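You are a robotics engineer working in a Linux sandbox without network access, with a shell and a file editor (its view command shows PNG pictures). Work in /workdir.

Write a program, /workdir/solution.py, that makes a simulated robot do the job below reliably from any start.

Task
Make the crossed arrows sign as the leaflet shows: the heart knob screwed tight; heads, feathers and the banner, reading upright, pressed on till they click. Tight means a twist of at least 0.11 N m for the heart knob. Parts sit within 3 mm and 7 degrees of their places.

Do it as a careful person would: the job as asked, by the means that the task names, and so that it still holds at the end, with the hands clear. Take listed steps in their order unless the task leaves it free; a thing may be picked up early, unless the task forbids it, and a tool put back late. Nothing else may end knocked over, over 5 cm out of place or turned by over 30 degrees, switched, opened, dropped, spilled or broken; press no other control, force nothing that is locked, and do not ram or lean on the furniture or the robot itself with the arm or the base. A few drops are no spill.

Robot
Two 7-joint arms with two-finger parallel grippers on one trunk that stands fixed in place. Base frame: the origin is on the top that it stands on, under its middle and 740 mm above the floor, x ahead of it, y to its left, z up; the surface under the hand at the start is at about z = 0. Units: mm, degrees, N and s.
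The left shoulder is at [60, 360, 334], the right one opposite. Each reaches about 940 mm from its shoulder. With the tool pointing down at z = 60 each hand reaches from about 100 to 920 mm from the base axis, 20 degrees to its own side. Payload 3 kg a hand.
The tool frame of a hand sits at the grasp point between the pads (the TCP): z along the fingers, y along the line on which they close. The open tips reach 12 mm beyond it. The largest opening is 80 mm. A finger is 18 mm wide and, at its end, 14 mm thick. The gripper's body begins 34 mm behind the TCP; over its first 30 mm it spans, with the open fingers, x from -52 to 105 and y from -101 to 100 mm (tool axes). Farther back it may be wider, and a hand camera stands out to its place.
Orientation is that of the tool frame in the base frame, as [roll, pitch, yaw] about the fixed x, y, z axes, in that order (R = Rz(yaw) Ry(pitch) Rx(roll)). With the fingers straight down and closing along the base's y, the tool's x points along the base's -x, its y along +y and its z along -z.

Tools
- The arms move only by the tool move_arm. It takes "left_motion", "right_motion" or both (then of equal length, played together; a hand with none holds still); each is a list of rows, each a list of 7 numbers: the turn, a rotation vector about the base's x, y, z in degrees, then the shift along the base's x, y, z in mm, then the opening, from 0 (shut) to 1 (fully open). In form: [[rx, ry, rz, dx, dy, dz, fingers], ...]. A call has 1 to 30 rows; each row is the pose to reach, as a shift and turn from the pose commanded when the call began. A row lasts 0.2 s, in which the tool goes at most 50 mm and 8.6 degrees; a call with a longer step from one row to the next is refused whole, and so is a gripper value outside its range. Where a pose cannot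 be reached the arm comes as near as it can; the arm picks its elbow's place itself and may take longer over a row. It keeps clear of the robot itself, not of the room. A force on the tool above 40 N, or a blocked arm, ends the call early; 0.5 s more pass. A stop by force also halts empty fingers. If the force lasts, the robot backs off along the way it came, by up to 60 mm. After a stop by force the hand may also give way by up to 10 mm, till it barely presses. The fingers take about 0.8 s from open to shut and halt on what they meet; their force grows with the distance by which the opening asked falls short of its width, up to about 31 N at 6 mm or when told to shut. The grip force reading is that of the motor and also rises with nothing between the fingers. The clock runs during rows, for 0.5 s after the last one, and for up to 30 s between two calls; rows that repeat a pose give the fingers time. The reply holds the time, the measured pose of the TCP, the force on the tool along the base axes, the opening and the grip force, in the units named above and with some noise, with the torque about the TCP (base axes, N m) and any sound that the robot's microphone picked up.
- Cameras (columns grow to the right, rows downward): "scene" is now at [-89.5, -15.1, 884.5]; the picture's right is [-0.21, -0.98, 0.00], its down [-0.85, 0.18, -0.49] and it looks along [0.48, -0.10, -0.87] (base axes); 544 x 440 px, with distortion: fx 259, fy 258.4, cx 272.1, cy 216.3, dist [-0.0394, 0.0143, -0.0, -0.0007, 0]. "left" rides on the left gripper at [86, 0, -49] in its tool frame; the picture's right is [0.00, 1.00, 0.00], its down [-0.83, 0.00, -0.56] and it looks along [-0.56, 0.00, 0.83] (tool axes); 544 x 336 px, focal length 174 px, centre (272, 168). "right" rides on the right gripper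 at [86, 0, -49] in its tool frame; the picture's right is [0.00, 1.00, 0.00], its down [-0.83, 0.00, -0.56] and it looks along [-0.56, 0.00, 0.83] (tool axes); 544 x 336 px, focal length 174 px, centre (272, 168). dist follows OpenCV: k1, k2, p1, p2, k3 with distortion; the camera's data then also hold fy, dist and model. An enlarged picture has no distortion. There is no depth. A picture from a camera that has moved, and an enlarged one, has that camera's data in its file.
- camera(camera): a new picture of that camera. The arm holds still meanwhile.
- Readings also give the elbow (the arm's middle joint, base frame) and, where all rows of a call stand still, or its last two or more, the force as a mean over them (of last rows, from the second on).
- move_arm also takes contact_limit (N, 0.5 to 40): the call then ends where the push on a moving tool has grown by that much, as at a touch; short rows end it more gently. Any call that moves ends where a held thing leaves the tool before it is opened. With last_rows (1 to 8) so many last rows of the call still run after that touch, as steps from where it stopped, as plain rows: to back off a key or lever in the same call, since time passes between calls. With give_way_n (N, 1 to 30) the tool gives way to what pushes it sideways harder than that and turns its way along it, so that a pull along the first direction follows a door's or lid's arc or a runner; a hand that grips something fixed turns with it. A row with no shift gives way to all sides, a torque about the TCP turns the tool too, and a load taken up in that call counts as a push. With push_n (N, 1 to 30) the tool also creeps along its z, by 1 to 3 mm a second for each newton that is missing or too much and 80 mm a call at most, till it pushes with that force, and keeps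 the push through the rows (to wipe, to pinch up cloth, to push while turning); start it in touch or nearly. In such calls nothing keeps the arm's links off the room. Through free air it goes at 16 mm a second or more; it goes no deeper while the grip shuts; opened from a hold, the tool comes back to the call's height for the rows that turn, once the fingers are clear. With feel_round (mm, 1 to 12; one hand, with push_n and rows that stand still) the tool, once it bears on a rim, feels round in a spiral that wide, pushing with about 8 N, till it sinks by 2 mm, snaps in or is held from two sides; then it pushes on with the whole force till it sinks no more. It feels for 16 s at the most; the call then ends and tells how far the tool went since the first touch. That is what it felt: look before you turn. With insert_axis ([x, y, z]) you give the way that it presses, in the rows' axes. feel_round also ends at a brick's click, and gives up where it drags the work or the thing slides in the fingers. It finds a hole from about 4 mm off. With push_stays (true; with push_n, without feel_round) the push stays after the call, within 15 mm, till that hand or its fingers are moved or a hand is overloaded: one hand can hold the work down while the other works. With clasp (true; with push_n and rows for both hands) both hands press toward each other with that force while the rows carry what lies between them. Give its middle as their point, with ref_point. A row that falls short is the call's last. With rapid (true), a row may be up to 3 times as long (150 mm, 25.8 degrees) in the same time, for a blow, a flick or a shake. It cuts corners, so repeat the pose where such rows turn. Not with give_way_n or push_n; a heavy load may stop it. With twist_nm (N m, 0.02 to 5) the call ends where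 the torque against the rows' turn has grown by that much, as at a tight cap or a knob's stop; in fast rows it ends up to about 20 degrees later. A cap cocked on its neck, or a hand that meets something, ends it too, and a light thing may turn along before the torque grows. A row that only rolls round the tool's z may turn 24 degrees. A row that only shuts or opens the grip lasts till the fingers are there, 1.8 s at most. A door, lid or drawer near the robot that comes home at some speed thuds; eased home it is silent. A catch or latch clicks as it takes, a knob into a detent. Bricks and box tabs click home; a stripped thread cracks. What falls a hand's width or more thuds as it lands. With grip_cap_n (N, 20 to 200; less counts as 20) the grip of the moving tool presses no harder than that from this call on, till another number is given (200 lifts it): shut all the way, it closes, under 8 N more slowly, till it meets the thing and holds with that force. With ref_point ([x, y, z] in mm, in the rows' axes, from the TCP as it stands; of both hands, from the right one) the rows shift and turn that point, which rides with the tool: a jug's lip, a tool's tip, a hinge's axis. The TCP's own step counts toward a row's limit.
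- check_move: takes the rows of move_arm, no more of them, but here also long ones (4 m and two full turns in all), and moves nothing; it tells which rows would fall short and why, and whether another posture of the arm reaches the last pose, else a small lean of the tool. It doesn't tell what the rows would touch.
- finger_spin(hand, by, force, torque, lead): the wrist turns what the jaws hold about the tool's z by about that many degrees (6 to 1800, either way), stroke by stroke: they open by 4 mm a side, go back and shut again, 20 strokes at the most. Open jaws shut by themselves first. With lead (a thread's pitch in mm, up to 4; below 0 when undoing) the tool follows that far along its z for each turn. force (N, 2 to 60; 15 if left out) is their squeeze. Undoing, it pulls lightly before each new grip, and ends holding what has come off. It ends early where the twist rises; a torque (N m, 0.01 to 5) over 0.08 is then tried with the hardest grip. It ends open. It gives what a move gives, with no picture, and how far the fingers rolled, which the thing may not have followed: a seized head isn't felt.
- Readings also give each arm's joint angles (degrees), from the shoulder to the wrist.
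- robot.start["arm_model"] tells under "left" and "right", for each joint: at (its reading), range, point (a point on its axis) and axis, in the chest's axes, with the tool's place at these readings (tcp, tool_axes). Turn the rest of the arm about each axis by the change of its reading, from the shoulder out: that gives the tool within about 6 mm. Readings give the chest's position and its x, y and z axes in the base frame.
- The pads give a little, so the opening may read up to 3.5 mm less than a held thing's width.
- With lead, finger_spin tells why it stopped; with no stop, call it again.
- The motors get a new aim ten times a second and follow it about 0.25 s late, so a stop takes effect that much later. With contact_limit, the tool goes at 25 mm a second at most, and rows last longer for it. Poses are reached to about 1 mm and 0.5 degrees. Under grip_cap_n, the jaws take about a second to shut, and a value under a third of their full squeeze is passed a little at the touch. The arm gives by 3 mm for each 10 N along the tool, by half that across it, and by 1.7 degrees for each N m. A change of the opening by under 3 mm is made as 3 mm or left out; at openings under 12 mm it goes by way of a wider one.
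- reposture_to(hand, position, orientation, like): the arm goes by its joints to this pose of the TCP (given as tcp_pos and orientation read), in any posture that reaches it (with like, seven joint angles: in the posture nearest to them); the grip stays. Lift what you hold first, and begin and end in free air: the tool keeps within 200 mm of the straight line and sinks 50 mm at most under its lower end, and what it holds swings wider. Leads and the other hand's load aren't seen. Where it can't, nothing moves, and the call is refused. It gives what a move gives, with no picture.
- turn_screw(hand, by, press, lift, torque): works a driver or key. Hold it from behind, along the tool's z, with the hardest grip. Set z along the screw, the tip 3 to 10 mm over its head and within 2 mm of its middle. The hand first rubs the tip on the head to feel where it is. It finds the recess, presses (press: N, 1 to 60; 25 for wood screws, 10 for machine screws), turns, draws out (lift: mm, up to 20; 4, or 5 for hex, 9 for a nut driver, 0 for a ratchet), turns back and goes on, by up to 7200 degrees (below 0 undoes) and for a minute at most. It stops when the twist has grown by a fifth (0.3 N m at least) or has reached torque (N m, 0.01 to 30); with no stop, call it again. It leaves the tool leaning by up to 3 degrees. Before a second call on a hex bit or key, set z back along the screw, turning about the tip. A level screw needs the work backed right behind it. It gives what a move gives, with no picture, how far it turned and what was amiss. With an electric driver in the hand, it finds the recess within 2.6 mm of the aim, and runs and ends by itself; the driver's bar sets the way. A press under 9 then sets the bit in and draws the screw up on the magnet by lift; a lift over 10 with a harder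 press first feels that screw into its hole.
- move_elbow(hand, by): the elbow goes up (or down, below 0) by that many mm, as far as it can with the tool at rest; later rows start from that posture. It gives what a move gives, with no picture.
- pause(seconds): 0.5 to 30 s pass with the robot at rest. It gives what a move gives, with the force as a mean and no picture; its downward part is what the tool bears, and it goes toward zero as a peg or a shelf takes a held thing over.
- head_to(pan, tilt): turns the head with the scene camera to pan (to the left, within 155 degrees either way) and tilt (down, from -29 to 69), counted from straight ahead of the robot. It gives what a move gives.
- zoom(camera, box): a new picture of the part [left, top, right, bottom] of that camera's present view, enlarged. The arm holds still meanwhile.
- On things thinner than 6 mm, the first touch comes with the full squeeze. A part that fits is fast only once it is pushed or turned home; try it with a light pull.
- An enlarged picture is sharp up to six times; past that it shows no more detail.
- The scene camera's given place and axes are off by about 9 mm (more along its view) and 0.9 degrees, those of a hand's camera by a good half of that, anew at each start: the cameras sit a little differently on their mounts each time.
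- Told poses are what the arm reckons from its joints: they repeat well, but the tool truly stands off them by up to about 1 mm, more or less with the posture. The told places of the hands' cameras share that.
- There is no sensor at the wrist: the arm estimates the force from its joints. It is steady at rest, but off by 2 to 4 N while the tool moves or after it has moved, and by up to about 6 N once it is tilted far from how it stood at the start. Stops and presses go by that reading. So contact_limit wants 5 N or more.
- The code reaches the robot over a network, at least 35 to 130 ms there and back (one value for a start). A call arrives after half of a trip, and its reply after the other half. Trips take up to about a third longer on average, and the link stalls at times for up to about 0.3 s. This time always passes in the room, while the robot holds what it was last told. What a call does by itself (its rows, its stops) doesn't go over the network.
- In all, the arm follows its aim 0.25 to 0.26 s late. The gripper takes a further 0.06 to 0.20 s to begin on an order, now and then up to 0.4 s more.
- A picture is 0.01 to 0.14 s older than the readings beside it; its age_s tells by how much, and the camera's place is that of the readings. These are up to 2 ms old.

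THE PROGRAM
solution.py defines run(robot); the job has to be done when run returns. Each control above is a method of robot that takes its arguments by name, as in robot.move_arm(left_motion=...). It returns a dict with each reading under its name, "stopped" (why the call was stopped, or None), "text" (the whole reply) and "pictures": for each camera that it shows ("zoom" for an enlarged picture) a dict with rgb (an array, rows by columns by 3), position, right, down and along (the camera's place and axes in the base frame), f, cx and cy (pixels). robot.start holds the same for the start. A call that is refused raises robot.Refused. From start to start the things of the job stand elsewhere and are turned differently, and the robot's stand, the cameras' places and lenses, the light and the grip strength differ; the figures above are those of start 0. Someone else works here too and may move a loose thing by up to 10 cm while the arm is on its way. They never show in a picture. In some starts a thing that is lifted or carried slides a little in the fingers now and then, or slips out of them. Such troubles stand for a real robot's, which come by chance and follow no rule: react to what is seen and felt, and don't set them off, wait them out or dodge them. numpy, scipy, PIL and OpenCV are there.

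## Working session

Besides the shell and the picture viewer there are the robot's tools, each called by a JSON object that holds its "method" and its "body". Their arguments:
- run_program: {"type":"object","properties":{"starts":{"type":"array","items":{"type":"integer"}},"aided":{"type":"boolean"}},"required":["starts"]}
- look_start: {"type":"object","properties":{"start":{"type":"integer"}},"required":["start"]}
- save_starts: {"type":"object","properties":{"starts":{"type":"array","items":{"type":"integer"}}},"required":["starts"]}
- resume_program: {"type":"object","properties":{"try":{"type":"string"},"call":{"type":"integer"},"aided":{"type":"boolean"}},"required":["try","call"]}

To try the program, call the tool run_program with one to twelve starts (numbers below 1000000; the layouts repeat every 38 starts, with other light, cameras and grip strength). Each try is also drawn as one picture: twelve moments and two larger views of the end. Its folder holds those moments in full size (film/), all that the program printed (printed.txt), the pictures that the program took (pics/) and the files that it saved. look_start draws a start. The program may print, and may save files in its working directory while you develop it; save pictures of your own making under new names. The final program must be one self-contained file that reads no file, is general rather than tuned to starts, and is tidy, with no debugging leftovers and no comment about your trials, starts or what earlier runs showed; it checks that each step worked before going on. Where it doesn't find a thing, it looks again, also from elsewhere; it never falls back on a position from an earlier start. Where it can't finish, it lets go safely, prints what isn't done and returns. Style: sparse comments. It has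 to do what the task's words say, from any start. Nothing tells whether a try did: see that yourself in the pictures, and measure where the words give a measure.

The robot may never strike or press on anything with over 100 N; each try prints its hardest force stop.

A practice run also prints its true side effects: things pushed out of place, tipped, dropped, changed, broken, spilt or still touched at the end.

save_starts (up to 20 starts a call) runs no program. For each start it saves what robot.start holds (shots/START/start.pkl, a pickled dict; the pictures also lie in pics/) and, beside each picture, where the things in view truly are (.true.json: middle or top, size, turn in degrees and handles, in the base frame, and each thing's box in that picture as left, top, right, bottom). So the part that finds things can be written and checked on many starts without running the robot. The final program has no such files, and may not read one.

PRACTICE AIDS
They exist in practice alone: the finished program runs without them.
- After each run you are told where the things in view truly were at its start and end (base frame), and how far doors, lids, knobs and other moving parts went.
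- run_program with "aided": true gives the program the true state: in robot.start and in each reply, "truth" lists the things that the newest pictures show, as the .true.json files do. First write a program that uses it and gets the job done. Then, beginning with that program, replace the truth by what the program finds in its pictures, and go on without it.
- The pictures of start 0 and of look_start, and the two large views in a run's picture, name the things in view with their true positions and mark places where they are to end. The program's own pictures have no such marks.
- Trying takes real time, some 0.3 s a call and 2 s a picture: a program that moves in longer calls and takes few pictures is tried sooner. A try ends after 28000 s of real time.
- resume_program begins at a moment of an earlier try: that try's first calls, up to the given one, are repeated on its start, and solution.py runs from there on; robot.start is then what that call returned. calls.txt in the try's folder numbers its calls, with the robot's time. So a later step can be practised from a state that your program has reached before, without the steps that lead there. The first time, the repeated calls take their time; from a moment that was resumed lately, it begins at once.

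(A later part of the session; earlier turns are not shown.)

```bash
cd /workdir; cat dev/src/g_look.py
```

```text
# ---------------------------------------------------------------- the kit, and where it is

class Thing:
    """A part of the kit. It belongs at seat, in its host's frame.

    Grips are given as (place along it, turn); spare ones and tilted ones only serve to lay it elsewhere.
    Handles are places on its top where fingertips can press.
    """

    def __init__(self, name, shape, colour, handles, host=None, seat=None, grips=(), spare=()):
        self.name, self.shape, self.colour, self.host, self.seat = name, shape, colour, host, seat
        self.handles = np.c_[handles, shape.height_at(np.array(handles))]
        self.pose, self.placed, self.done = None, False, False
        self.doubts, self.decoys, self.seen_closely = {}, [], False
        self.grips = []
        pad = lattice((-9, -50), (9, 50), 0.2)
        for (x, yaw), half_turn, tilt in itertools.product([*grips, *spare], (0, 180), (0, 15, 30, -15, -30)):
            level = frame(x, yaw=yaw + half_turn)
            across = pad[shape.height_at(apply(level, pad)) > 0][:, 1]
            height = 26 if shape is KNOB else 2 + tip_depth(tilt)
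            pose = level @ tool(0, (across.min() + across.max()) / 2, height, 0, tilt)
            self.grips.append(Grip(pose, np.ptp(across) + 0.6, tilt, (x, yaw) in grips and not tilt))

    def goal(self):
        return self.host.pose @ self.seat


def tip_depth(tilt):
    """How far the fingertips reach below the TCP."""
    return 12 * np.cos(np.radians(tilt)) + 9 * np.sin(np.radians(abs(tilt)))


def kit():
    """The sign, and its parts in the leaflet's order."""
    sign = Thing('sign', SIGN, PINK, arc(0, 0, 85, n=4))
    arrows = [('white', WHITE, SHAFTS[0], 45), ('brown', BROWN, SHAFTS[1], 135)]
    shafts = [Thing(f'{name} shaft', shape, colour, [(-25, 0), (25, 0), (50, 0)], sign, frame(z=18, yaw=yaw),
                    [(-20, 0), (20, 0), (-55, 0), (55, 0)], [(-85, 0), (85, 0)]) for name, colour, shape, yaw in arrows]
    knob = Thing('heart knob', KNOB, RED, [(0, 0)], sign, frame(z=38, yaw=32), [(0, 45), (0, 135)], [(0, 0), (0, 90)])
    ends = [Thing(f'{name} {kind}', shape, colour, [(middle, 0), (middle + 18, 0), (-16, 10), (-16, -10)], shaft, frame(x, 0, 14), [(place, 0)], [(0, 90)])
            for kind, shape, x, place, middle in (('head', HEAD, 95.5, -20, -11), ('feather', FEATHER, -85, 8, 8))
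            for (name, colour, _, _), shaft in zip(arrows, shafts)]
    banner = Thing('banner', BANNER, BLACK, [(0, 0), (-25, 0), (25, 0)], sign, frame(0, -92, 18), [(0, 0), (-22, 0), (22, 0)])
    return sign, [*shafts, knob, *ends, banner]


class Bench:
    """Keeps track of the room and the kit by the cameras."""
    LOW, HIGH = np.array([0, -950]), np.array([700, 500])

    def __init__(self, robot):
        self.robot, self.room = robot, Room()
        self.sign, self.parts = kit()
        self.arms = [Arm(robot, 'right', self.room, tool(270, -835, 330, 114)), Arm(robot, 'left', self.room, tool(380, 450, 400))]
        self.arms[0].other, self.arms[1].other = self.arms[::-1]

    def assembly(self):
        return [self.sign] + [part for part in self.parts if part.placed]

    def cover(self, thing):
        return [(other.shape, other.pose) for other in self.assembly() if other is not thing and other.pose is not None]

    def put(self, thing, pose):
        """Notes a thing's pose; what is mounted on it goes along."""
        for part in self.parts:
            if part.placed and part.host is thing:
                self.put(part, pose @ inv(thing.pose) @ part.pose)
        thing.pose = pose

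    def match(self, thing, guess, views, loose):
        """The best fit near a rough guess, over the turns that its outline leaves open."""
        spread = (10, 10, 4 * loose, loose, loose, 10)
        if thing is self.sign:
            mounted = [(part.shape, part.colour, inv(thing.pose) @ part.pose) for part in self.assembly()[1:]]
            T, score = sign_turn(fit(SIGN, guess, views, (10, 10, 4 * loose, loose / 4, loose / 4, 0), reach=8)[0], views, mounted), -1
            for x, y in ((0, 0), (0, 0), (2.5, 0), (-2.5, 0), (0, 2.5), (0, -2.5)):
                if score < 0.85:
                    guess = frame(*T[:3, 3], heading(T)) @ frame(x, y)
                    found = fit(SIGN, guess, views, (*spread[:5], 2), [(shape, guess @ seat) for shape, _, seat in mounted], 4)
                    T, score = max((T, score), found, key=lambda found: found[1])
            return T, score
        turns = range(0, 360, 30) if thing.shape is KNOB else (0,)
        T, score = max((fit(thing.shape, guess @ frame(yaw=turn), views, spread, self.cover(thing), 7) for turn in turns), key=lambda found: found[1])
        if thing.shape is BANNER:
            view = max(views, key=lambda view: view.shows(view.project(apply(T, BANNER.corners))).sum())
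            T = T @ frame(yaw=180 * (lettering(T, view) < 0))
        if thing.shape in SHAFTS:
            T, score = fit(thing.shape, shaft_ends(T, views, thing.colour), views, spread, self.cover(thing), 4)
        return T, score

    def recognise(self, thing, views, low=LOW, high=HIGH, arm=None):
        """Looks for a thing in these pictures, and closer with the arm's camera. True if it is found."""
        best, found = {SIGN: 1.15, KNOB: 1.62}.get(thing.shape, 1.33), None
        loose = 0.0 if arm and arm.calibrated else 1.0
        taken = [other.pose[:2, 3] for other in self.assembly() if other is not thing and other.shape is thing.shape]
        for guess, patch in sightings(thing.shape, thing.colour, views, low, high):
            if patch + 1 < best or any(norm(guess[:2, 3] - at) < 25 for at in taken + thing.decoys * (arm is None)):
                continue
            close = [arm.picture(apply(guess, thing.shape.corners * (1.25, 1.25, 1)))] if arm else views
            T, score = self.match(thing, guess, close, loose)
            if arm: print('   saw', thing.name, xyz(T), round(patch, 2), round(score, 2))  # DEBUG
            if patch + score > best and score > 0.55:
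                best, found = patch + score, T
                if best > 1.6:
                    break
        if found is not None:
            if thing.pose is None or apart(thing.pose, found)[0] > 35:
                thing.doubts = {}
            self.put(thing, frame(*found[:2, 3], 0, heading(found)))
            thing.seen_closely = not loose
        return found is not None

    def observe(self, arm, thing, radius=130):
        """Finds a thing anew near its last place, from where the arm is."""
        around = thing.pose[:2, 3]
        reach = radius + thing.shape.radius
        return self.recognise(thing, [arm.picture()], around - reach, around + reach, arm)

    def refine(self, thing, views, spread=(3, 3, 0.3, 0.1, 0.1, 2), reach=4.0, load=()):
        """Fits a thing where it is thought to be. True if it is there."""
        T, score = fit(thing.shape, thing.pose, views, spread, [*self.cover(thing), *load], reach)
        print('      fit', thing.name, xyz(inv(thing.pose) @ T), round(score, 2))  # DEBUG
        there = score > (0.48 if thing is self.sign else 0.55)
        if there:
            self.put(thing, T if thing.placed else frame(*T[:2, 3], thing.pose[2, 3], heading(T)))
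        return there

    def survey(self, things):
        """Looks over the whole table with the scene camera and the parked right hand. Returns what is not found."""
        for arm in sorted(self.arms, key=lambda arm: np.allclose(arm.joints, arm.parked, atol=1)):
            arm.park()
        self.robot.head_to(pan=-15, tilt=62)
        whole = View(self.robot.camera(camera='scene')['pictures']['scene'])
        views = [View(enlarged(self.robot, 'scene', whole, np.c_[box(x, x + 395, y, y + 340), np.zeros(4)]), whole.table)
                 for x in (0, 395) for y in (-930, -590, -250, 90)]
        if not self.room.table.any():
            self.room.survey([whole, *views])
        missing = [thing for thing in things if not self.recognise(thing, views)]
        if missing:
            view = self.arms[0].picture()
            missing = [thing for thing in missing if not self.recognise(thing, [view], arm=self.arms[0])]
        return missing

    def use(self, arm):
        arm.other.park()
        return arm

    def vantages(self, point, height, arms=None):
        """Poses from which a hand camera sees this point well, the easiest first."""
        options = []
        for arm, yaw, back in itertools.product(arms or self.arms, range(0, 360, 30), (0.3, 0.7)):
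            T = frame(*point, yaw=yaw) @ tool(50 - back * height, 0, height)
            options.append((arm.ease(T) + 2 * back + 2 * (not arm.calibrated) + max(apart(arm.pose, T)) / 400, arm, T))
        return [option[1:] for option in sorted(options, key=lambda option: option[0]) if option[0] < np.inf]

    def inspect(self, thing, tries=3):
        """Goes to look at a thing's last place from a few sides. True if it is found there."""
        used = []
        for arm, T in self.vantages(thing.pose[:2, 3], 190):
            if len(used) < tries and all(apart(T, other)[1] > 80 for other in used):
                used.append(T)
                try:
                    self.use(arm).travel(T)
                except Trouble:
                    continue
                if self.observe(arm, thing, 200):
                    return True
        return False

    def search(self, thing):
        """Looks near the last place, then over the whole table, then from above patch by patch."""
        if thing.pose is not None:
            if self.inspect(thing):
                return
            thing.decoys.append(thing.pose[:2, 3])
        if not self.survey([thing]):
            return
        for x, y in itertools.product((200, 480), (-260, -520, -780, 0, 260)):
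            over_table = self.room.bare(lattice((x - 150, y - 150), (x + 150, y + 150), 10)).mean() > 0.1
            for arm, T in self.vantages((x, y), 290)[:int(over_table)]:
                self.use(arm).travel(T)
                if self.recognise(thing, [arm.picture()], arm=arm):
                    return
        raise Trouble(f'the {thing.name} is nowhere to be seen')

    def calibrate(self, arm):
        """Finds how the hand camera really sits, from three sides of the sign."""
        seen = []
        options = [frame(yaw=yaw) @ tool(-back, side, z) for yaw in range(0, 360, 30) for back, side, z in ((35, 40, 170), (70, -40, 210), (150, 0, 210))]
        for _ in range(9):
            poses = [frame(*self.sign.pose[:2, 3]) @ T for T in options]
            costs = [arm.ease(T) + norm(option[:2, 3]) / 100 + sum(4 * max(0, 1 - apart(T, view.hand[0])[1] / 110) for view, _ in seen)
                     for T, option in zip(poses, options)]
            if min(costs) == np.inf:
                break
            options.pop(int(np.argmin(costs)))
            self.use(arm).travel(poses[np.argmin(costs)])
            if not self.observe(arm, self.sign):
                seen = []
                self.search(self.sign)
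                continue
            view = arm.picture(apply(self.sign.pose, SIGN.corners))
            T, score = self.match(self.sign, self.sign.pose, [view], 1.0)
            T, score = fit(SIGN, T, [view], (5, 5, 5, 1, 1, 1), self.cover(self.sign), 1.5)
            seen = seen[-2:] + [(view, T)] * int(score > 0.7)
            if len(seen) == 3 and self.solve_mount(arm, seen):
                return
        raise Trouble(f'the {arm.side} camera could not be calibrated')

    def solve_mount(self, arm, seen):
        rim, guess = np.c_[arc(0, 0, 110, n=8), np.full(8, 18)], self.sign.pose

        def misses(p):
            sign = apply(guess @ frame(p[6], p[7], 0, p[8]), rim)
            off = [apply(view.told @ twist(p[:6]) @ inv(view.pose) @ T, rim) - sign for view, T in seen]
            return np.r_[np.ravel(off), p[:6] / (6, 6, 6, 0.7, 0.7, 0.7)]

        p = optimize.least_squares(misses, np.zeros(9)).x
        error = np.abs(misses(p)[:-6]).max()
        print('   mount', arm.side, p[:6].round(2), round(error, 2))  # DEBUG
        if error < 0.8:
            arm.mount, arm.calibrated = twist(p[:6]), True
            self.put(self.sign, guess @ frame(p[6], p[7], 0, p[8]))
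            self.sign.seen_closely = True
            arm.picture()
        return arm.calibrated
```

```bash
cd /workdir; sed -n 1,270p dev/src/h_job.py
```

```text
# ---------------------------------------------------------------- the job

CARRY, HOVER, LOOK = 66.0, 47.0, 90.0
UNDERSIDE = [(x, y, -35) for x in (-20, 20) for y in range(-100, 101, 25)] + [(x, y, -49) for x in (-52, 80, 95, 111) for y in (-14, 14)]


def about(T, axis, angle):
    return frame(*axis[:2], yaw=angle) @ frame(*-axis[:2]) @ T


def fingertips(grip, clearance=5.0):
    """Points on the table under the opened fingers, in the part's frame."""
    level = frame(*grip.pose[:2, 3], 0, heading(grip.pose))
    return apply(level, [(x, side * (grip.width / 2 + clearance + y), 0) for x in (-8, 0, 8) for y in (3, 9, 15) for side in (1, -1)])


def covers(shape, margin, points):
    within = (points[..., :2] > shape.low - margin) & (points[..., :2] < shape.high + margin)
    return within.all(-1) & (norm(points[..., :2], axis=-1) < shape.radius + margin)


def footprint(shape, margin):
    points = lattice(shape.low - margin + 1, shape.high + margin, 6)
    return points[covers(shape, margin, points)]


class Job(Bench):
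    def __init__(self, robot):
        super().__init__(robot)
        self.held = None

    # Planning.

    def seating(self, part, grip_pose, goal):
        """The hand's poses from above a part's seat down to it; for the knob, on into its first quarter turn."""
        T = goal @ grip_pose
        turns = (-30, -60, -90) if part.shape is KNOB else ()
        return [raised(T, CARRY - goal[2, 3]), T, *[about(T, goal[:3, 3], angle) for angle in turns]]

    def seat_costs(self, part, goal):
        return {(arm, i): arm.ease(*self.seating(part, grip.pose, goal)) + self.sign.doubts.get((part, arm, i), 0)
                for arm in self.arms for i, grip in enumerate(part.grips) if grip.mounts}

    def cramped(self, T):
        """Whether a tilted hand hangs low over something."""
        low = apply(T, UNDERSIDE)
        over_sign = norm(low[:, :2] - self.sign.pose[:2, 3], axis=1) < 135
        return ((low[:, 2] < 28) & ~self.room.bare(low) | (low[:, 2] < 45) & over_sign).any()

    def grasps(self, part, pose, extra):
        """The ways to take a part from this pose, the easiest first; extra gives what each costs afterwards."""
        options = []
        for (arm, i), cost in extra.items():
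            grip = part.grips[i]
            T = pose @ grip.pose
            if pose is part.pose:
                cost += part.doubts.get((arm, i), 0) + 6 * (1 - self.room.bare(apply(pose, fingertips(grip))).mean())
                cost += min(1.0, max(apart(arm.pose, raised(T, LOOK))) / 100)
            if cost < np.inf and not self.cramped(T):
                cost += arm.ease(T, raised(T, 40), raised(T, LOOK)) + 2 * (not arm.calibrated)
                options.append((cost + abs(grip.tilt) / 15 + abs(grip.pose[0, 3]) / 40, arm, i))
        return sorted((option for option in options if option[0] < np.inf), key=lambda option: option[0])

    def any_grasps(self, part, pose):
        return self.grasps(part, pose, {(arm, i): 0.0 for arm in self.arms for i in range(len(part.grips))})

    def spots(self, part, arm, grip, start, seats=None):
        """Bare places near start to lay a part down; with seats, only those from which it can be mounted with ease."""
        points = np.vstack([footprint(part.shape, 22), fingertips(grip, 12)])
        places = lattice((120, -760), (480, 340), 40).reshape(-1, 3)
        poses = [(norm(place[:2] - start[:2, 3]) + abs(turn), frame(*place, heading(start) + turn))
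                 for place in places if self.room.bare(place) for turn in (0, 45, -45, 90, -90)]
        for _, pose in sorted(poses, key=lambda option: option[0]):
            T = pose @ grip.pose
            if self.room.bare(apply(pose, points)).all() and not self.cramped(T) and arm.ease(raised(T, CARRY), T) < 4:
                if seats is None or any(cost - seats[other, i] < 5 for cost, other, i in self.grasps(part, pose, seats)):
                    yield pose

    def plan(self, part, seats):
        """Which arm and grip take the part, in which posture, and where it is laid down first if it can't go straight on."""
        def posture(arm, grip, last):
            T = part.pose @ grip.pose
            arm.chain.load(part.shape, inv(grip.pose))
            run = arm.course([T, raised(T, CARRY)], last)[1]
            arm.chain.load()
            return None if run is None else run[1]

        for _, arm, i in self.grasps(part, part.pose, seats)[:6]:
            like = posture(arm, part.grips[i], self.seating(part, part.grips[i].pose, part.goal()))
            if like is not None:
                return arm, i, like, None
        for _, arm, i in self.any_grasps(part, part.pose)[:3]:
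            grip = part.grips[i]
            for spot in itertools.islice(self.spots(part, arm, grip, part.pose, seats), 4):
                like = posture(arm, grip, [raised(spot @ grip.pose, CARRY), spot @ grip.pose])
                if like is not None:
                    return arm, i, like, spot
        return None

    def presses(self, thing, *shifts):
        """The ways to set the shut fingertips on a thing and go along with these shifts, the easiest first."""
        options = []
        tilts = (0,) if thing.shape in (SIGN, KNOB) or thing.placed else (0, -15, 30)
        handles = thing.handles[:1] if thing.placed else thing.handles
        for arm, (i, handle), yaw, tilt in itertools.product(self.arms, enumerate(handles), range(0, 360, 30), tilts):
            edge = 9 * np.sign(tilt) * np.cos(np.radians(tilt)) - 12 * np.sin(np.radians(tilt))
            local = frame(*handle, yaw) @ tool(-edge, 0, tip_depth(tilt), 0, tilt)
            T = thing.pose @ local
            way = [T, *[shift @ T for shift in shifts]]
            if not any(map(self.cramped, way)):
                cost = arm.ease(*way[::-1], raised(T, 40), raised(T, LOOK)) + 2 * (not arm.calibrated) + abs(tilt) / 8
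                options.append((cost + thing.doubts.get((arm, i, yaw, tilt), 0) + norm(handle[:2]) / 30, (arm, i, yaw, tilt), local))
        return sorted((option for option in options if option[0] < np.inf), key=lambda option: option[0])

    def shifts(self, thing, cost_at):
        """Short shifts over bare table that bring a thing to an easier place, the best first."""
        options = []
        for length in (30, 45, 70, 100):
            for x, y in arc(0, 0, length, n=12):
                swept = np.vstack([apply(frame(x * t, y * t) @ thing.pose, footprint(thing.shape, 6)) for t in (0.33, 0.67, 1)])
                swept = swept[~covers(thing.shape, 12, apply(inv(thing.pose), swept))]
                if (~self.room.bare(swept)).sum() <= 0.03 * len(swept):
                    options.append((cost_at(frame(x, y) @ thing.pose) + length / 25, frame(x, y)))
            if any(cost < length / 25 + 3.5 for cost, _ in options):
                break
        return [shift for cost, shift in sorted(options, key=lambda option: option[0]) if cost < min(cost_at(thing.pose), 99)]

    # Handling.

    def approach(self, arm, T, *onward):
        """Takes the hand to where it looks down on the pose T, in a posture that suits T and the poses after it."""
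        run = arm.thread([raised(T, LOOK), raised(T, 40), T, *onward])[1]
        self.use(arm).travel(raised(T, LOOK), run and run[0])

    def drag(self, thing, cost_at):
        """Slides a thing under the shut fingertips to an easier place. False if there is no way to."""
        for shift in self.shifts(thing, cost_at)[:3]:
            for _, key, local in self.presses(thing, between(np.eye(4), shift, 0.5), shift)[:1]:
                arm, T = key[0], thing.pose @ local
                if not arm.calibrated:
                    self.calibrate(arm)
                    return True
                thing.doubts[key] = thing.doubts.get(key, 0) + 3
                self.approach(arm, T, shift @ T)
                before = thing.pose
                if not self.observe(arm, thing):
                    self.search(thing)
                elif apart(before, thing.pose)[0] < 10:
                    self.slide(arm, thing, thing.pose @ local, shift)
                return True
        return False

    def slide(self, arm, thing, T, shift):
        arm.opening = 0
        if not arm.can_follow(raised(T, 20), T, shift @ T):
            raise Trouble(f'the {thing.name} is out of reach this way')
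        arm.go(raised(T, 20))
        if not self.refine(thing, [arm.picture()]):
            thing.seen_closely = False
            raise Trouble(f'the {thing.name} is no longer there')
        if arm.lower(raised(T, -0.5)) > 3:
            raise Trouble(f'something is in the way over the {thing.name}')
        arm.push(10)
        start = arm.pose
        arm.glide(shift @ start, speed=4, push_n=10)
        print('   slid', thing.name, xyz(shift), xyz(arm.pose) - xyz(start), arm.force)  # DEBUG
        arm.unload()
        self.put(thing, frame(*(arm.pose - start)[:2, 3]) @ thing.pose)
        thing.doubts, thing.seen_closely = {}, False
        arm.glide(raised(arm.pose, LOOK))
        self.observe(arm, thing)

    def take(self, arm, part, i):
        grip = part.grips[i]
        arm.opening = grip.width + 10
        T = part.pose @ grip.pose
        if not arm.can_follow(raised(T, 30), T):
            part.doubts[arm, i] = np.inf
            raise Trouble(f'the {part.name} is out of reach this way')
        arm.go(raised(T, 30))
        if not self.refine(part, [arm.picture(apply(part.pose, part.shape.corners * 1.2))]):
            part.seen_closely = False
            raise Trouble(f'the {part.name} is no longer there')
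        T = part.pose @ grip.pose
        arm.go(raised(T, 24), within=0.6)
        if arm.lower(T, 1.5) > 2:
            part.doubts[arm, i] = part.doubts.get((arm, i), 0) + 4
            raise Trouble(f'something is in the way beside the {part.name}')
        self.clasp(arm, part, grip)
        print('   grip', part.name, arm.side, i, arm.width, xyz(inv(T) @ arm.pose), arm.force)  # DEBUG
        self.room.table[self.room.cells(*apply(part.pose, lattice(part.shape.low, part.shape.high, 2)).T[:2])] = True
        arm.chain.load(part.shape, self.in_hand)
        arm.go(raised(T, CARRY - part.pose[2, 3]), speed=12)

    def clasp(self, arm, part, grip):
        arm.grip(0)
        self.held, self.in_hand = (arm, part, grip), inv(grip.pose)
        self.check_grip()

    def check_grip(self):
        arm, part, grip = self.held
        if abs(arm.width + 1 - grip.width) > 3.5:
            raise Trouble(f'the {part.name} is not held as it should be')

    def weigh_up(self, views):
        """Measures how the held part lies in the hand."""
        arm, part, grip = self.held
        self.check_grip()
        for spread, reach in (((2, 1, 1, 0.7, 2, 1), 3.0), ((8, 2, 4, 3, 10, 3), 8.0)):
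            T, score = fit(part.shape, arm.pose @ self.in_hand, views, spread, self.cover(part), reach)
            print('      held', xyz(grip.pose @ inv(arm.pose) @ T), round(score, 2))  # DEBUG
            mm, degrees = apart(T @ grip.pose, arm.pose)
            if score > 0.55 and mm < 12 and degrees < 12:
                self.in_hand = inv(arm.pose) @ T
                return
        raise Trouble(f'the {part.name} has slid too far in the fingers')

    def let_go(self, clearance=10):
        """Opens the hand where it is and lifts it clear."""
        arm, part, grip = self.held
        part.pose, part.seen_closely, self.held = arm.pose @ self.in_hand, False, None
        arm.chain.load()
        arm.unload()
        arm.grip(max(arm.width, grip.width) + clearance)
        arm.glide(raised(arm.pose, 25), speed=6)
        arm.glide(raised(arm.pose, LOOK - 25))

    def lay(self, spots):
        """Lays the held part on the first of these spots that is still bare."""
        arm, part, grip = self.held
        for spot in spots:
            T = spot @ grip.pose
            arm.carry(raised(T, CARRY), T)
            before = self.room.table.copy()
            view = arm.picture()
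            points = apply(spot, footprint(part.shape, 5))
            hidden = view.hidden(points, [(part.shape, raised(arm.pose @ self.in_hand, dz)) for dz in (-4, 0, 4)])
            bare = self.room.bare(points[~hidden])
            self.room.table |= before
            if (~bare).sum() > 0.15 * len(points):
                self.room.table[self.room.cells(*points[~hidden][~bare].T[:2])] = False
                continue
            arm.go(raised(T, 40))
            arm.lower(raised(T, -0.3), 1.3)
            self.let_go()
            part.pose, part.doubts = frame(*part.pose[:2, 3], 0, heading(part.pose)), {}
            return
        raise Trouble(f'there is no room to lay down the {part.name}')

    # Mounting.

    def line_up(self):
        """Brings the held part exactly over its seat, going by pictures that show both."""
        arm, part, _ = self.held
        for _ in range(4):
            arm.carry(*self.seating(part, inv(self.in_hand), part.goal()))
            self.check_grip()
            if self.refine(self.sign, [arm.picture()], reach=6.0, load=[(part.shape, arm.pose @ self.in_hand)]):
                break
            arm.go(at_height(arm.pose, 210))
            if not self.observe(arm, self.sign):
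                self.sign.seen_closely = False
                raise Trouble('the sign is no longer there')
        views = [arm.lens]
        for attempt in range(5):
            near = part.shape.corners[np.abs(part.shape.corners[:, 0]) < 50]
            wanted = np.vstack([apply(part.goal(), np.c_[box(-50, 50, -25, 25), np.zeros(4)]), apply(arm.pose @ self.in_hand, near)])
            views = [arm.picture()] * bool(attempt) + views[:not attempt]
```

```bash
cd /workdir; sed -n 270,510p dev/src/h_job.py; cat dev/x8.py dev/mk.sh dev/dbg.py
```

```text
            views = [arm.picture()] * bool(attempt) + views[:not attempt]
            views.append(arm.picture(wanted))
            self.weigh_up(views)
            load = [(part.shape, arm.pose @ self.in_hand)]
            there = self.refine(self.sign, views, (2, 2, 0.5, 0.1, 0.1, 1), 3.0, load)
            if not there or part.host.placed and not self.refine(part.host, views, (0.7, 0.7, 0.3, 0.1, 0.1, 0.7), 1.5, load):
                raise Trouble(f'the seat of the {part.name} is not to be seen')
            goal = frame(*part.goal()[:2, 3], HOVER, heading(part.goal()))
            T = goal @ inv(self.in_hand)
            mm, degrees = apart(arm.pose, T)
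            print('    off', xyz(inv(goal) @ arm.pose @ self.in_hand))  # DEBUG
            if mm > 0.3 or degrees > 0.4:
                arm.go(T, speed=8, within=0.3)
            if mm < 1.2 and degrees < 1.2:
                return at_height(goal, self.height(part)) @ inv(self.in_hand)
        raise Trouble(f'the {part.name} could not be lined up')

    def height(self, part):
        return part.seat[2, 3] + (self.height(part.host) if part.host.host else 0)

    def attach(self):
        arm, part, _ = self.held
        for _ in range(3):
            T = self.line_up()
            clicks = arm.clicks
            short = arm.lower(raised(T, -0.5))
            print('    short', round(short, 2), arm.force, xyz(inv(T) @ arm.pose))  # DEBUG
            if short < (2.5 if part.shape is KNOB else 6.5):
                break
            arm.go(raised(T, CARRY - self.height(part)), speed=8)
        else:
            raise Trouble(f'the {part.name} does not go on')
        part.pose, part.placed = arm.pose @ self.in_hand, True
        if part.shape is KNOB:
            return self.screw(part)
        arm.push(8 if part.shape in SHAFTS else 30)
        print('    push', arm.force, xyz(inv(T) @ arm.pose))  # DEBUG
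        home = arm.pose[2, 3] - T[2, 3] < 2 if part.shape in SHAFTS else arm.clicks > clicks
        self.let_go()
        part.pose = part.goal()
        self.confirm(arm, part)
        part.done = home

    def confirm(self, arm, part):
        """Checks by eye that the part sits in its place."""
        views = [arm.picture(), arm.picture(apply(part.pose, part.shape.corners * 1.3))]
        self.refine(self.sign, views)
        there = self.refine(part, views, (1.5, 1.5, 0.3, 0.1, 0.3, 2))
        mm, degrees = apart(part.pose, part.goal())
        if not there or mm > 2.8 or degrees > 4:
            part.placed = part.seen_closely = False
            raise Trouble(f'the {part.name} does not sit right')

    def press(self, part):
        """Presses a part that stands in its place home with the shut fingertips."""
        for _, key, local in self.presses(part)[:1]:
            arm = key[0]
            if not arm.calibrated:
                return self.calibrate(arm)
            part.doubts[key] = part.doubts.get(key, 0) + 2
            self.approach(arm, part.pose @ local)
            if not self.refine(self.sign, [arm.picture()]):
                return self.search(self.sign)
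            self.confirm(arm, part)
            T, clicks = at_height(part.pose, self.height(part)) @ local, arm.clicks
            arm.opening = 0
            arm.go(raised(T, 18))
            arm.lower(raised(T, -0.5))
            arm.push(10 if part.shape in SHAFTS else 30, 3)
            proud = arm.pose[2, 3] - T[2, 3]
            print('    press', proud, arm.force)  # DEBUG
            arm.unload()
            arm.glide(raised(T, LOOK), speed=15)
            self.confirm(arm, part)
            part.done = arm.clicks > clicks or proud < (2 if part.shape in SHAFTS else 0.8)
            if part.done:
                return
        raise Trouble(f'the {part.name} is not pressed home')

    def retake(self, knob):
        """Grips the knob where it stands on the stud, and goes on turning it."""
        seats = self.seat_costs(knob, knob.pose)
        arm, i = min(seats, key=seats.get)
        if not arm.calibrated:
            return self.calibrate(arm)
        self.sign.doubts[knob, arm, i] = self.sign.doubts.get((knob, arm, i), 0) + 2.5
        grip = knob.grips[i]
        self.approach(arm, knob.pose @ grip.pose, *self.seating(knob, grip.pose, knob.pose)[2:])
        if not self.refine(self.sign, [arm.picture()]):
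            return self.search(self.sign)
        centred, before = frame(*self.sign.pose[:2, 3], 35), knob.pose
        views = [arm.picture(apply(centred, KNOB.corners * 1.5))]
        knob.pose, score = self.match(knob, centred, views, 0.2)
        if score < 0.75 or norm(knob.pose[:2, 3] - centred[:2, 3]) > 3:
            knob.placed = knob.seen_closely = False
            raise Trouble('the knob is not on the stud')
        knob.pose = centred @ frame(yaw=heading(knob.pose))
        if apart(before, knob.pose)[1] < 20:
            arm.opening = 70
            arm.go(raised(knob.pose @ grip.pose, 30))
            if arm.lower(knob.pose @ grip.pose, 1.5) > 2:
                raise Trouble('something is in the way beside the knob')
            self.clasp(arm, knob, grip)
            self.screw(knob)

    def screw(self, knob):
        """Turns the held knob home, stroke by stroke, pushing so that the sign stays put."""
        arm = self.held[0]
        for _ in range(40):
            axis = (arm.pose @ self.in_hand)[:3, 3]
            reply = self.turn(arm, axis, self.sweep(arm, arm.pose, axis), 10, twist_nm=0.35)
            print('    turn', xyz(inv(self.sign.pose) @ arm.pose @ self.in_hand), arm.moment, (reply['stopped'] or '')[:40])  # DEBUG
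            self.check_grip()
            self.put(self.sign, frame(*axis[:2], 0, heading(self.sign.pose)))
            if reply['stopped'] and self.tighten(arm, axis):
                self.let_go(20)
                views = [arm.picture(), arm.picture(apply(knob.pose, KNOB.corners * 1.3))]
                knob.done = self.refine(knob, views, (2, 2, 2, 0.3, 0.3, 4)) and knob.pose[2, 3] < 35
                knob.pose = frame(*self.sign.pose[:2, 3], 32, heading(knob.pose))
                self.sign.seen_closely = self.refine(self.sign, views)
                return
            self.regrip(arm, knob, axis)
        raise Trouble('the knob does not get tight')

    def tighten(self, arm, axis):
        """Turns a little further, toward upright, and feels whether the twist stays."""
        self.turn(arm, axis, np.clip(heading(inv(self.sign.pose) @ arm.pose @ self.in_hand), 4, 10), 18)
        twists = [arm.moment[2]] + [arm.rest() and arm.moment[2] for _ in range(3)]
        print('    twist', np.round(twists, 2), xyz(inv(self.sign.pose) @ arm.pose @ self.in_hand))  # DEBUG
        return np.mean(twists) > 0.22

    def sweep(self, arm, T, axis):
        return next((angle for angle in (180, 90) if arm.ease(*[about(T, axis, -a) for a in range(0, angle + 1, 30)]) < np.inf), 0)

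    def turn(self, arm, axis, angle, force, **options):
        turns = np.linspace(0, -angle, max(6, int(angle / 6)) + 1)[1:]
        level = untwist(frame(yaw=heading(arm.pose)) @ np.diag([1, -1, -1, 1]) @ inv(arm.pose))[3:]
        rows = [[*(Rotation.from_euler('z', a, degrees=True) * Rotation.from_rotvec(level * min(1, -a / 30), degrees=True)).as_rotvec(degrees=True), 0, 0, 0, 0]
                for a in turns * 0.9995]
        return arm.call('move_arm', **{arm.side + '_motion': rows}, push_n=force, ref_point=[*(axis - arm.pose[:3, 3])[:2], 0.0], **options)

    def regrip(self, arm, knob, axis):
        arm.unload()
        knob.pose = frame(*axis[:2], (arm.pose @ self.in_hand)[2, 3], heading(arm.pose @ self.in_hand))
        self.held, now = None, heading(arm.pose)
        arm.chain.load()
        arm.grip(78)
        options = []
        for grip in (grip for grip in knob.grips if grip.mounts):
            T = knob.pose @ grip.pose
            back = (heading(T) - now + 45) % 360 - 45
            way = [between(arm.pose, about(T, T[:3, 3], -back), t) for t in np.linspace(0, 1, int(abs(back) / 30) + 2)]
            way = [about(W, W[:3, 3], back * t) for W, t in zip(way, np.linspace(0, 1, len(way)))]
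            cost = arm.thread(way + [about(T, axis, -a) for a in (30, 60, 90)], arm.joints)[0]
            options.append((cost - self.sweep(arm, T, axis) / 45 + abs(back - 180) / 200, grip, way))
        cost, grip, way = min(options, key=lambda option: option[0])
        if cost == np.inf:
            raise Trouble('the knob cannot be turned from here')
        arm.go(*way[1:])
        seen, score = fit(KNOB, knob.pose, [arm.picture(apply(knob.pose, KNOB.corners * 1.4))], (2, 2, 1.5, 0.1, 0.1, 5), reach=4)
        print('      knob', xyz(inv(knob.pose) @ seen), round(score, 2))  # DEBUG
        if score < 0.6:
            raise Trouble('the knob is not where it was left')
        if norm((seen - knob.pose)[:2, 3]) > 2.5 or apart(seen, knob.pose)[1] > 4:
            arm.go(frame(*seen[:2, 3], knob.pose[2, 3], heading(seen)) @ grip.pose, speed=8)
        self.clasp(arm, knob, grip)

    # The whole.

    def advance(self, part):
        """Does the next thing that the part needs."""
        if not self.sign.seen_closely:
            return self.search(self.sign) if any(arm.calibrated for arm in self.arms) else self.calibrate(self.vantages(self.sign.pose[:2, 3], 190)[0][0])
        if part.pose is None:
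            return self.search(part)
        if part.placed:
            return self.retake(part) if part.shape is KNOB else self.press(part)
        seats = self.seat_costs(part, part.goal())
        if min(seats.values()) > 7 and self.drag(self.sign, lambda pose: min(self.seat_costs(part, pose @ inv(self.sign.pose) @ part.goal()).values())):
            return
        way = self.plan(part, seats)
        if way is None:
            if not part.seen_closely:
                return self.search(part)
            if min(seats.values()) < np.inf and self.drag(part, lambda pose: min([cost for cost, *_ in self.any_grasps(part, pose)] + [np.inf])):
                return
            raise Trouble(f'the {part.name} or its seat is out of reach')
        arm, i, like, spot = way
        if not arm.calibrated:
            return self.calibrate(arm)
        T = raised(part.pose @ part.grips[i].pose, LOOK)
        if not part.seen_closely or max(apart(arm.pose, T)) > 30 or np.abs(arm.joints - like).max() > 70:
            part.doubts[arm, i] = part.doubts.get((arm, i), 0) + 4
            self.use(arm).travel(T, like)
            part.doubts[arm, i] -= 4
            if not self.observe(arm, part):
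                self.search(part)
            return
        self.take(arm, part, i)
        if spot is None:
            self.sign.doubts[part, arm, i] = self.sign.doubts.get((part, arm, i), 0) + 2.5
            self.attach()
        else:
            self.lay(itertools.chain([spot], itertools.islice(self.spots(part, arm, part.grips[i], spot, seats), 3)))

    def recover(self):
        """Frees the hands after a step went wrong: what is held is laid down on bare table."""
        if self.held:
            arm, part, grip = self.held
            if arm.width > grip.width - 8 and arm.pose[2, 3] > grip.pose[2, 3] + 5 and not part.placed:
                try:
                    arm.go(raised(arm.pose, CARRY - (arm.pose @ self.in_hand)[2, 3]), speed=8)
                    self.lay(itertools.islice(self.spots(part, arm, grip, arm.pose @ self.in_hand), 5))
                except Trouble:
                    arm.lower(at_height(arm.pose, grip.pose[2, 3]))
        if self.held:
            self.let_go()
        for arm in self.arms:
            if arm.pose[2, 3] < LOOK:
                arm.unload()
                arm.glide(at_height(arm.pose, LOOK + 14), speed=10)

    def complete(self, part):
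        """Works on a part till it is on; gives up after several setbacks."""
        setbacks = 0
        for _ in range(60):
            try:
                self.advance(part)
            except (Trouble, self.robot.Refused) as trouble:
                print(f'Setback: {trouble}.')
                _tb.print_exc(limit=-2, file=_sys.stdout)  # DEBUG
                setbacks += 1
                self.recover()
            if part.done or setbacks > 11:
                break
        return part.done
import sys as _sys, io as _io
def run(robot):
    robot=Spy(robot); b=Job(robot); out=_sys.stdout; buf=_io.StringIO(); _sys.stdout=buf
    try:
        b.survey([b.sign,*b.parts])
        for p in b.parts:
            print('==',p.name,'call',robot.n)
            if not b.complete(p): break
    except Exception: _tb.print_exc(limit=-3,file=buf)
    _sys.stdout=out; open('trace.txt','w').write(buf.getvalue()); print([p.name for p in b.parts if not p.done])
    dump()
#!/bin/bash
# mk.sh tail.py : solution.py = src + debug hooks + tail
cd /workdir; cat dev/src/[a-z]_*.py dev/dbg.py "$1" > solution.py; python3 -m py_compile solution.py


# ---- debugging hooks (development only)
import pickle as _pk, time as _tm, traceback as _tb
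LOG = []; QUIET = False
class Spy:
    def __init__(s, robot):
        s._r = robot; s.start = robot.start; s.Refused = robot.Refused; s.truth = {t['name']: t for t in robot.start.get('truth', [])}; s.n = 0
        LOG.append(('start', {}, robot.start))
    def __getattr__(s, name):
        def f(**kw):
            s.n += 1
            try: r = getattr(s._r, name)(**kw)
            except s.Refused as e:
                LOG.append((name, kw, str(e))); QUIET or print('   REFUSED', s.n, name, np.round(kw.get('position', 0)), np.round(kw.get('like', 0)), str(e)[:150]); raise
            LOG.append((name, kw, r))
            for t in r.get('truth', []): s.truth[t['name']] = t
            if r.get('stopped') and not any(k in kw for k in ('twist_nm', 'contact_limit')): print('   STOP', s.n, name, r['stopped'][:150])
            for k in r:
                if any(w in k for w in ('sound', 'hear', 'mic')): print('   SOUND', s.n, k, r[k])
            for line in r.get('text', '').splitlines():
                if any(w in line.lower() for w in ('click', 'thud', 'crack', 'sound', 'heard')): print('   TEXT', s.n, line[:160])
            return r
        return f
def dump():
    out = []
    for n, kw, r in LOG:
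        if isinstance(r, dict) and r.get('pictures'):
            r = dict(r, pictures={k: dict(p, rgb=cv2.imencode('.png', np.asarray(p['rgb']))[1]) for k, p in r['pictures'].items()})
        out.append((n, kw, r))
    _pk.dump(out, open('log.pkl', 'wb'))
np.set_printoptions(precision=1, suppress=True, linewidth=200)
def xyz(T): return np.r_[T[:3,3],Rotation.from_matrix(T[:3,:3]).as_euler('xyz',degrees=True)]
FITS = []; _SHAPES = [SIGN, *SHAFTS, HEAD, FEATHER, BANNER, KNOB]
_vi = View.__init__
def _init(s, *a, **k): _vi(s, *a, **k); s.call = len(LOG) - 1
View.__init__ = _init
_fit = fit
def fit(shape, T, views, spread, others=(), reach=5.0):
    out = _fit(shape, T, views, spread, others, reach)
    FITS.append((len(LOG) - 1, _SHAPES.index(shape), T, [(v.call, v.pose, v.hand, v.table) for v in views], spread, [(_SHAPES.index(s), P) for s, P in others], reach, *out))
    return out
_dump = dump
def dump(): _dump(); _pk.dump(FITS, open('fits.pkl', 'wb'))
```

```bash
cd /workdir; cat dev/src/c_fit.py dev/src/d_find.py
```

```text
# ---------------------------------------------------------------- pictures

class View:
    """An undistorted picture with its camera; hand holds the tool's pose and opening, for hiding fingers."""

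    def __init__(self, picture, table=None, mount=np.eye(4), hand=None):
        self.rgb, self.f, self.hand = np.asarray(picture['rgb'], np.float32), picture['f'], hand
        self.centre = np.array([picture['cx'], picture['cy']]) - 0.5
        self.size = np.array(self.rgb.shape[1::-1])
        if 'dist' in picture:
            K = np.array([[self.f, 0, self.centre[0]], [0, picture['fy'], self.centre[1]], [0, 0, 1]])
            plain = K.copy()
            plain[1, 1] = self.f
            self.rgb = cv2.undistort(self.rgb, K, np.asarray(picture['dist'], float), None, plain)
        self.told = np.eye(4)
        self.told[:3, :3] = Rotation.from_matrix(np.c_[picture['right'], picture['down'], picture['along']]).as_matrix()
        self.told[:3, 3] = picture['position']
        self.table, self.materials = table_tone(self) if table is None else table, None
        self.place(mount)

    def place(self, mount):
        self.pose = self.told @ mount
        self.eye = self.pose[:3, 3]

    def depth(self, points):
        return (points - self.eye) @ self.pose[:3, 2]

    def project(self, points):
        local = (points - self.eye) @ self.pose[:3, :3]
        return self.centre + self.f * local[..., :2] / np.maximum(local[..., 2:], 1)

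    def shows(self, pixels, margin=1):
        return ((pixels >= margin) & (pixels <= self.size - 1 - margin)).all(-1)

    def behind_fingers(self, points):
        if self.hand is None:
            return np.zeros(points.shape[:-1], bool)
        to_tool, half = inv(self.hand[0]), self.hand[1] / 2
        eye = apply(to_tool, self.eye)
        ray = apply(to_tool, points) - eye
        hidden = ray[..., 2] < 0.2 * -ray[..., 0]
        for x in (11, 0, -11):
            t = (x - eye[0]) / np.minimum(ray[..., 0], -1e-6)
            y, z = np.abs(eye[1] + t * ray[..., 1]), eye[2] + t * ray[..., 2]
            back = np.maximum(0, -z)
            hidden |= (t < 1) & (z < 13.5) & (y > half - 1.5 + 0.5 * np.maximum(0, back - 14)) & (y < half + 18 + back)
        return hidden

    def hidden(self, points, things):
        hidden = self.behind_fingers(points)
        for shape, T in things:
            start, eye = apply(inv(T), points), apply(inv(T), self.eye)
            ray = unit(eye - start)
            ray[np.abs(ray) < 1e-6] = 1e-6
            spans = (np.array([[*shape.low, 0], [*shape.high, shape.height]])[:, None] - start) / ray
            near, far = np.maximum(spans.min(0).max(1), 0.6), spans.max(0).min(1)
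            steps = near[:, None] + (far - near)[:, None] * np.linspace(0, 1, 28) ** 1.5
            hidden |= (far > near) & shape.contains(start[:, None] + steps[..., None] * ray[:, None]).any(1)
        return hidden


def edge_peaks(view, pixels, normals, span, keep=5):
    """The strongest colour steps along each normal: offsets in pixels, and strengths from 0 to 1."""
    stride = max(0.5, span / 24)
    offsets = np.arange(-np.ceil(span / stride) - 2, np.ceil(span / stride) + 3) * stride
    image = cv2.GaussianBlur(view.rgb, (0, 0), max(0.7, stride))
    profile = 0
    for side in (-2, 0, 2):
        at = (pixels + side * stride * normals[:, ::-1] * (1, -1))[:, None] + offsets[:, None] * normals[:, None]
        profile = profile + cv2.remap(image, at.astype(np.float32), None, cv2.INTER_CUBIC, borderMode=cv2.BORDER_REPLICATE) / 3
    step = norm(profile[:, 2:] - profile[:, :-2], axis=2) / (profile[:, 1:-1].mean(2) + 40)
    a, b, c = step[:, :-2], step[:, 1:-1], step[:, 2:]
    where = offsets[2:-2] + stride * 0.5 * ((a - c) / np.minimum(a - 2 * b + c, -1e-9)).clip(-1, 1)
    floor = 2.5 * np.percentile(step, 15)
    strength = np.where((b >= a) & (b > c), np.maximum(b - floor, 0), 0)
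    best = np.argsort(-strength, 1)[:, :keep]
    strength = np.take_along_axis(strength, best, 1)
    return np.take_along_axis(where, best, 1), strength / (strength + 0.05)


def measure_edges(shape, T, views, others, reach):
    """Per visible edge sample: how it shifts with the pose, the steps near it and a pixel's size (all in mm).

    Also whether it is sure to show, which a crease between two faces of one colour is not.
    """
    found = []
    for view in views:
        local, tangents = shape.edges(apply(inv(T), view.eye))
        points = apply(T, local)
        pixels = view.project(points)
        along = view.project(apply(T, local + 0.1 * tangents)) - pixels
        pixel = np.maximum(view.depth(points), 1) / view.f
        use = view.shows(pixels, 3) & (norm(along, axis=1) * pixel > 0.025)
        use[use] = ~view.hidden(points[use], [(shape, T), *others])
        if use.sum() < 5:
            continue
        ray = points[use] - view.eye
        aside = unit(np.cross(ray, tangents[use] @ T[:3, :3].T)) * np.maximum(0.7, pixel[use, None])
        behind = [view.hidden(view.eye + 1.5 * (ray + side * aside), [(shape, T)]) for side in (1, -1)]
        sure = (np.flatnonzero(use) >= shape.slab_edges) | ~(behind[0] & behind[1])
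        local, pixels, pixel = local[use], pixels[use], pixel[use]
        normals = unit(along[use])[:, ::-1] * (1, -1)
        slopes = [((view.project(apply(T @ twist(d), local)) - pixels) * normals).sum(1) * pixel * 100 for d in np.eye(6) / 100]
        where, strength = edge_peaks(view, pixels, normals, max(3, reach / np.median(pixel)))
        found.append((np.transpose(slopes), where * pixel[:, None], strength, pixel, sure))
    if not found:
        return None
    return [np.concatenate(column) for column in zip(*found)]


def fit(shape, T, views, spread, others=(), reach=5.0):
    """Moves the shape onto the pictures' edges. spread: the doubt per axis of the first guess (0 fixes it).

    Returns the pose and the share of visible edges that the pictures bear out, in the worse of two directions.
    """
    spread = np.array(spread, float)
    free, guess, score = spread > 0, T, 0.0
    for turn, span in enumerate(s for s in (reach, 3.0, 1.5, 0.8) if s <= reach):
        edges = measure_edges(shape, T, views, others, 1.5 * span)
        if edges is None:
            return guess, 0.0
        slopes, where, strength, pixel, sure = edges
        bearing, slopes, so_far = slopes[:, :2] ** 2 * sure[:, None], slopes[:, free], untwist(inv(guess) @ T)[free]
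        d, widths = np.zeros(free.sum()), np.geomspace(span / 2, span / 5, 6)
        if turn == 0 and reach >= 3:
            grid = np.linspace(-span, span, 11)
            trials = np.zeros((11 ** 3, 6))
            trials[:, [0, 1, 5]] = np.array(list(itertools.product(grid, repeat=3))) * (1, 1, 57 / shape.radius)
            trials, thin = trials[:, free], slice(None, None, max(1, len(where) // 250))
            miss = ((trials @ slopes[thin].T)[..., None] - where[thin]) / (span / 5 + pixel[thin, None] / 2)
            d = trials[(strength[thin] * np.exp(-miss ** 2 / 2)).max(2).sum(1).argmax()]
            widths = np.geomspace(span / 4, span / 6, 6)
        for width in widths:
            miss = (where - (slopes @ d)[:, None]) / np.maximum(width, 0.6 * pixel)[:, None]
            odds = strength * np.exp(-miss ** 2 / 2)
            aim = (odds * where).sum(1) / (odds.sum(1) + 1e-9)
            weight = odds.sum(1) / (odds.sum(1) + 0.15) / (0.3 ** 2 + pixel ** 2)
            prior = spread[free] ** -2.0
            d = np.linalg.solve(slopes.T * weight @ slopes + np.diag(prior), slopes.T * weight @ aim - prior * so_far)
        move = np.zeros(6)
        move[free] = d
        T = T @ twist(move)
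        near = np.abs(where - (slopes @ d)[:, None]) < np.maximum(0.55, 1.1 * pixel)[:, None]
        score = (((strength > 0.15) & near).any(1) @ bearing / np.maximum(bearing.sum(0), 12)).min()
    return T, score




# ---------------------------------------------------------------- finding things

TABLE, WHITE, BLACK, BROWN, RED, PINK = range(6)


def tones(rgb):
    """Per pixel: redness, blueness and brightness, all as logarithms."""
    logs = np.log(cv2.GaussianBlur(rgb, (0, 0), 0.8).clip(0, 255) + 8)
    return np.dstack([logs[..., 0] - logs[..., 1], logs[..., 2] - logs[..., 1], logs.mean(2)])


def table_tone(view):
    """The greenest of the common colours in a whole picture."""
    lit = tones(view.rgb)[::2, ::2].reshape(-1, 3)
    lit = lit[lit[:, 2] > 3.9]
    counts, reds, blues = np.histogram2d(lit[:, 0], lit[:, 1], np.arange(-0.6, 0.6, 0.01))
    counts = ndimage.gaussian_filter(counts, 2)
    peaks = np.argwhere((counts == ndimage.maximum_filter(counts, 7)) & (counts >= 0.08 * counts.max()))
    i, j = peaks[peaks.sum(1).argmin()]
    return np.median(lit[norm(lit[:, :2] - (reds[i], blues[j]), axis=1) < 0.04], 0)


def materials(view):
    """Per pixel, how far it looks like each material, from 0 to 1. Colours count against the table's."""
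    red, blue, bright = np.moveaxis(tones(view.rgb) - view.table, -1, 0)

    def over(value, limit, soft):
        return np.clip((value - limit) / soft / 2 + 0.5, 0, 1)

    return np.dstack([over(-np.hypot(red, blue), -0.06, 0.02) * over(bright, -1.1, 0.2),
                      over(red + blue, 0.085, 0.03) * over(-red, -0.2, 0.04) * over(blue, 0.01, 0.02) * over(bright, -0.25, 0.15),
                      over(-red, -0.42, 0.08) * over(-bright, 0.7, 0.15) * over(red + blue, 0.07, 0.05),
                      over(red, 0.38, 0.08) * over(-red, -1.05, 0.1) * over(-blue, -0.02, 0.06),
                      over(red, 0.9, 0.12) * over(blue, 0.05, 0.08),
                      over(red, 0.3, 0.06) * over(-red, -0.95, 0.1) * over(blue, 0.1, 0.05)]).astype(np.float32)


def sample(views, points, steep=0.35):
    """The materials at these points, from the last view that shows each; and which of them are shown."""
    found, seen = np.zeros((*points.shape[:-1], 6), np.float32), np.zeros(points.shape[:-1], bool)
    for view in views:
        if view.materials is None:
            view.materials = materials(view)
        pixels = view.project(points)
        shown = view.shows(pixels) & (unit(view.eye - points)[..., 2] > steep) & (view.depth(points) > 20)
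        shown[shown] = ~view.behind_fingers(points[shown])
        columns, rows = np.round(pixels[shown]).astype(int).T
        found[shown] = view.materials[rows, columns]
        seen |= shown
    return found, seen


def lattice(low, high, cell, z=0.0):
    x, y = np.meshgrid(*[np.arange(a, b + cell / 2, cell) for a, b in zip(low, high)], indexing='ij')
    return np.dstack([x, y, np.full(x.shape, z)])


def mean_under(image, weights):
    return cv2.filter2D(image, -1, np.float32(weights), borderType=cv2.BORDER_CONSTANT)


def sightings(shape, colour, views, low, high, z=0.0, count=4):
    """The likeliest poses of a shape by its patch of colour, with how well each matches."""
    cell = 5.0 if shape is SIGN else 2.5
    thick = max(z1 for _, _, z1 in shape.slabs)
    points = lattice(low, high, cell, z + (thick - 5 if shape is KNOB else thick / 2))
    found, seen = sample(views, points)
    patch, ground = found[..., colour], found[..., TABLE] + (colour != PINK) * found[..., PINK]
    gap = 3 + 0.3 * min(thick, 14)
    half = cell * np.ceil((shape.radius + gap + 8) / cell)
    around = lattice((-half, -half), (half, half), cell)
    turns = [0] if shape is SIGN else np.arange(0, 180, 3) if shape in SHAFTS else np.arange(0, 360, 10)
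    scores = []
    for yaw in turns:
        inside = shape.height_at(apply(frame(yaw=-yaw), around)) > 0
        away = ndimage.distance_transform_edt(~inside) * cell
        ring = (away > gap) & (away < gap + 7)
        own = mean_under(patch, inside / inside.sum() - 1.5 * ring / ring.sum())
        own /= mean_under(np.float32(seen), inside / inside.sum()).clip(0.5 if shape is SIGN else 0.75)
        scores.append(own * (2 * mean_under(ground, ring / ring.sum())).clip(0, 1))
    best, turn = np.max(scores, 0), np.argmax(scores, 0)
    peaks = np.argwhere((best == ndimage.maximum_filter(best, int(50 / cell))) & (best > 0.3))
    peaks = sorted(map(tuple, peaks), key=lambda peak: -best[peak])[:count]
    return [(frame(*points[peak][:2], z, turns[turn[peak]]), best[peak]) for peak in peaks]


def sign_turn(T, views, mounted):
    """Turns a centred sign pose so that its pegs and what is mounted on it lie where they are seen."""
    turns = np.array([T @ frame(yaw=yaw) for yaw in np.arange(0, 360, 1.5)])

    def materials_at(points):
        return sample(views, np.einsum('nij,kj->nki', turns[:, :3, :3], points) + T[:3, 3])

    pegs = [(x + dx, y + dy, 22.5) for x, y, *_ in SIGN.pegs[:-1] for dx, dy in arc(0, 0, 1.5, n=5)]
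    found, seen = materials_at(np.array(pegs))
    evidence = 6 * np.where(seen, 1 - found[..., PINK], 0.4).mean(1)
    for shape, colour, seat in mounted:
        points = lattice(shape.low, shape.high, 4).reshape(-1, 3)
        points[:, 2] = shape.height_at(points)
        found, seen = materials_at(apply(seat, points[points[:, 2] > 0]))
        evidence += 3 * np.where(seen, found[..., colour], 0.4).mean(1)
    return turns[ndimage.uniform_filter1d(evidence, 3, mode='wrap').argmax()]


def shaft_ends(T, views, colour):
    """Slides and turns a shaft's pose along its line so that its red stripes and its ends lie where they are seen."""
    points = lattice((-180, -4), (180, 4), 1, 14)
    found, seen = sample(views, apply(T, points))
    red = np.where(seen, found[..., RED] + found[..., PINK], 0.15).mean(1)
    body = np.where(seen, found[..., colour], 0.5).mean(1)

    def evidence(shift, way):
        x = way * (points[:, 0, 0] - shift)
        return 2 * red[np.abs(x + 38.6) < 6].mean() + body[np.abs(np.abs(x) - 92) < 7].mean() - body[np.abs(np.abs(x) - 110) < 7].mean()

    shift, way = max(itertools.product(range(-60, 61), (1, -1)), key=lambda option: evidence(*option))
    return T @ frame(shift, yaw=90 - 90 * way)


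def lettering(T, view):
    """Above 0 where the banner reads upright in this pose, below where upside down, and about 0 with no words."""
    pixels = view.project(apply(T, lattice((-23, -7), (23, 7), 0.5, 10))).astype(np.float32)
    ink = cv2.remap(view.rgb.mean(2), pixels, None, cv2.INTER_LINEAR)
    x, y = np.moveaxis(lattice((-23, -7), (23, 7), 0.5)[..., :2], -1, 0)
    dark = (np.abs(x + 7.3) < 1.1) & (np.abs(y) < 3) | (np.abs(y - 3.8) < 0.9) & (np.abs(x + 8) < 11)
    return (ink[::-1, ::-1][dark].mean() - ink[dark].mean()) / (ink.mean() + 5)
```

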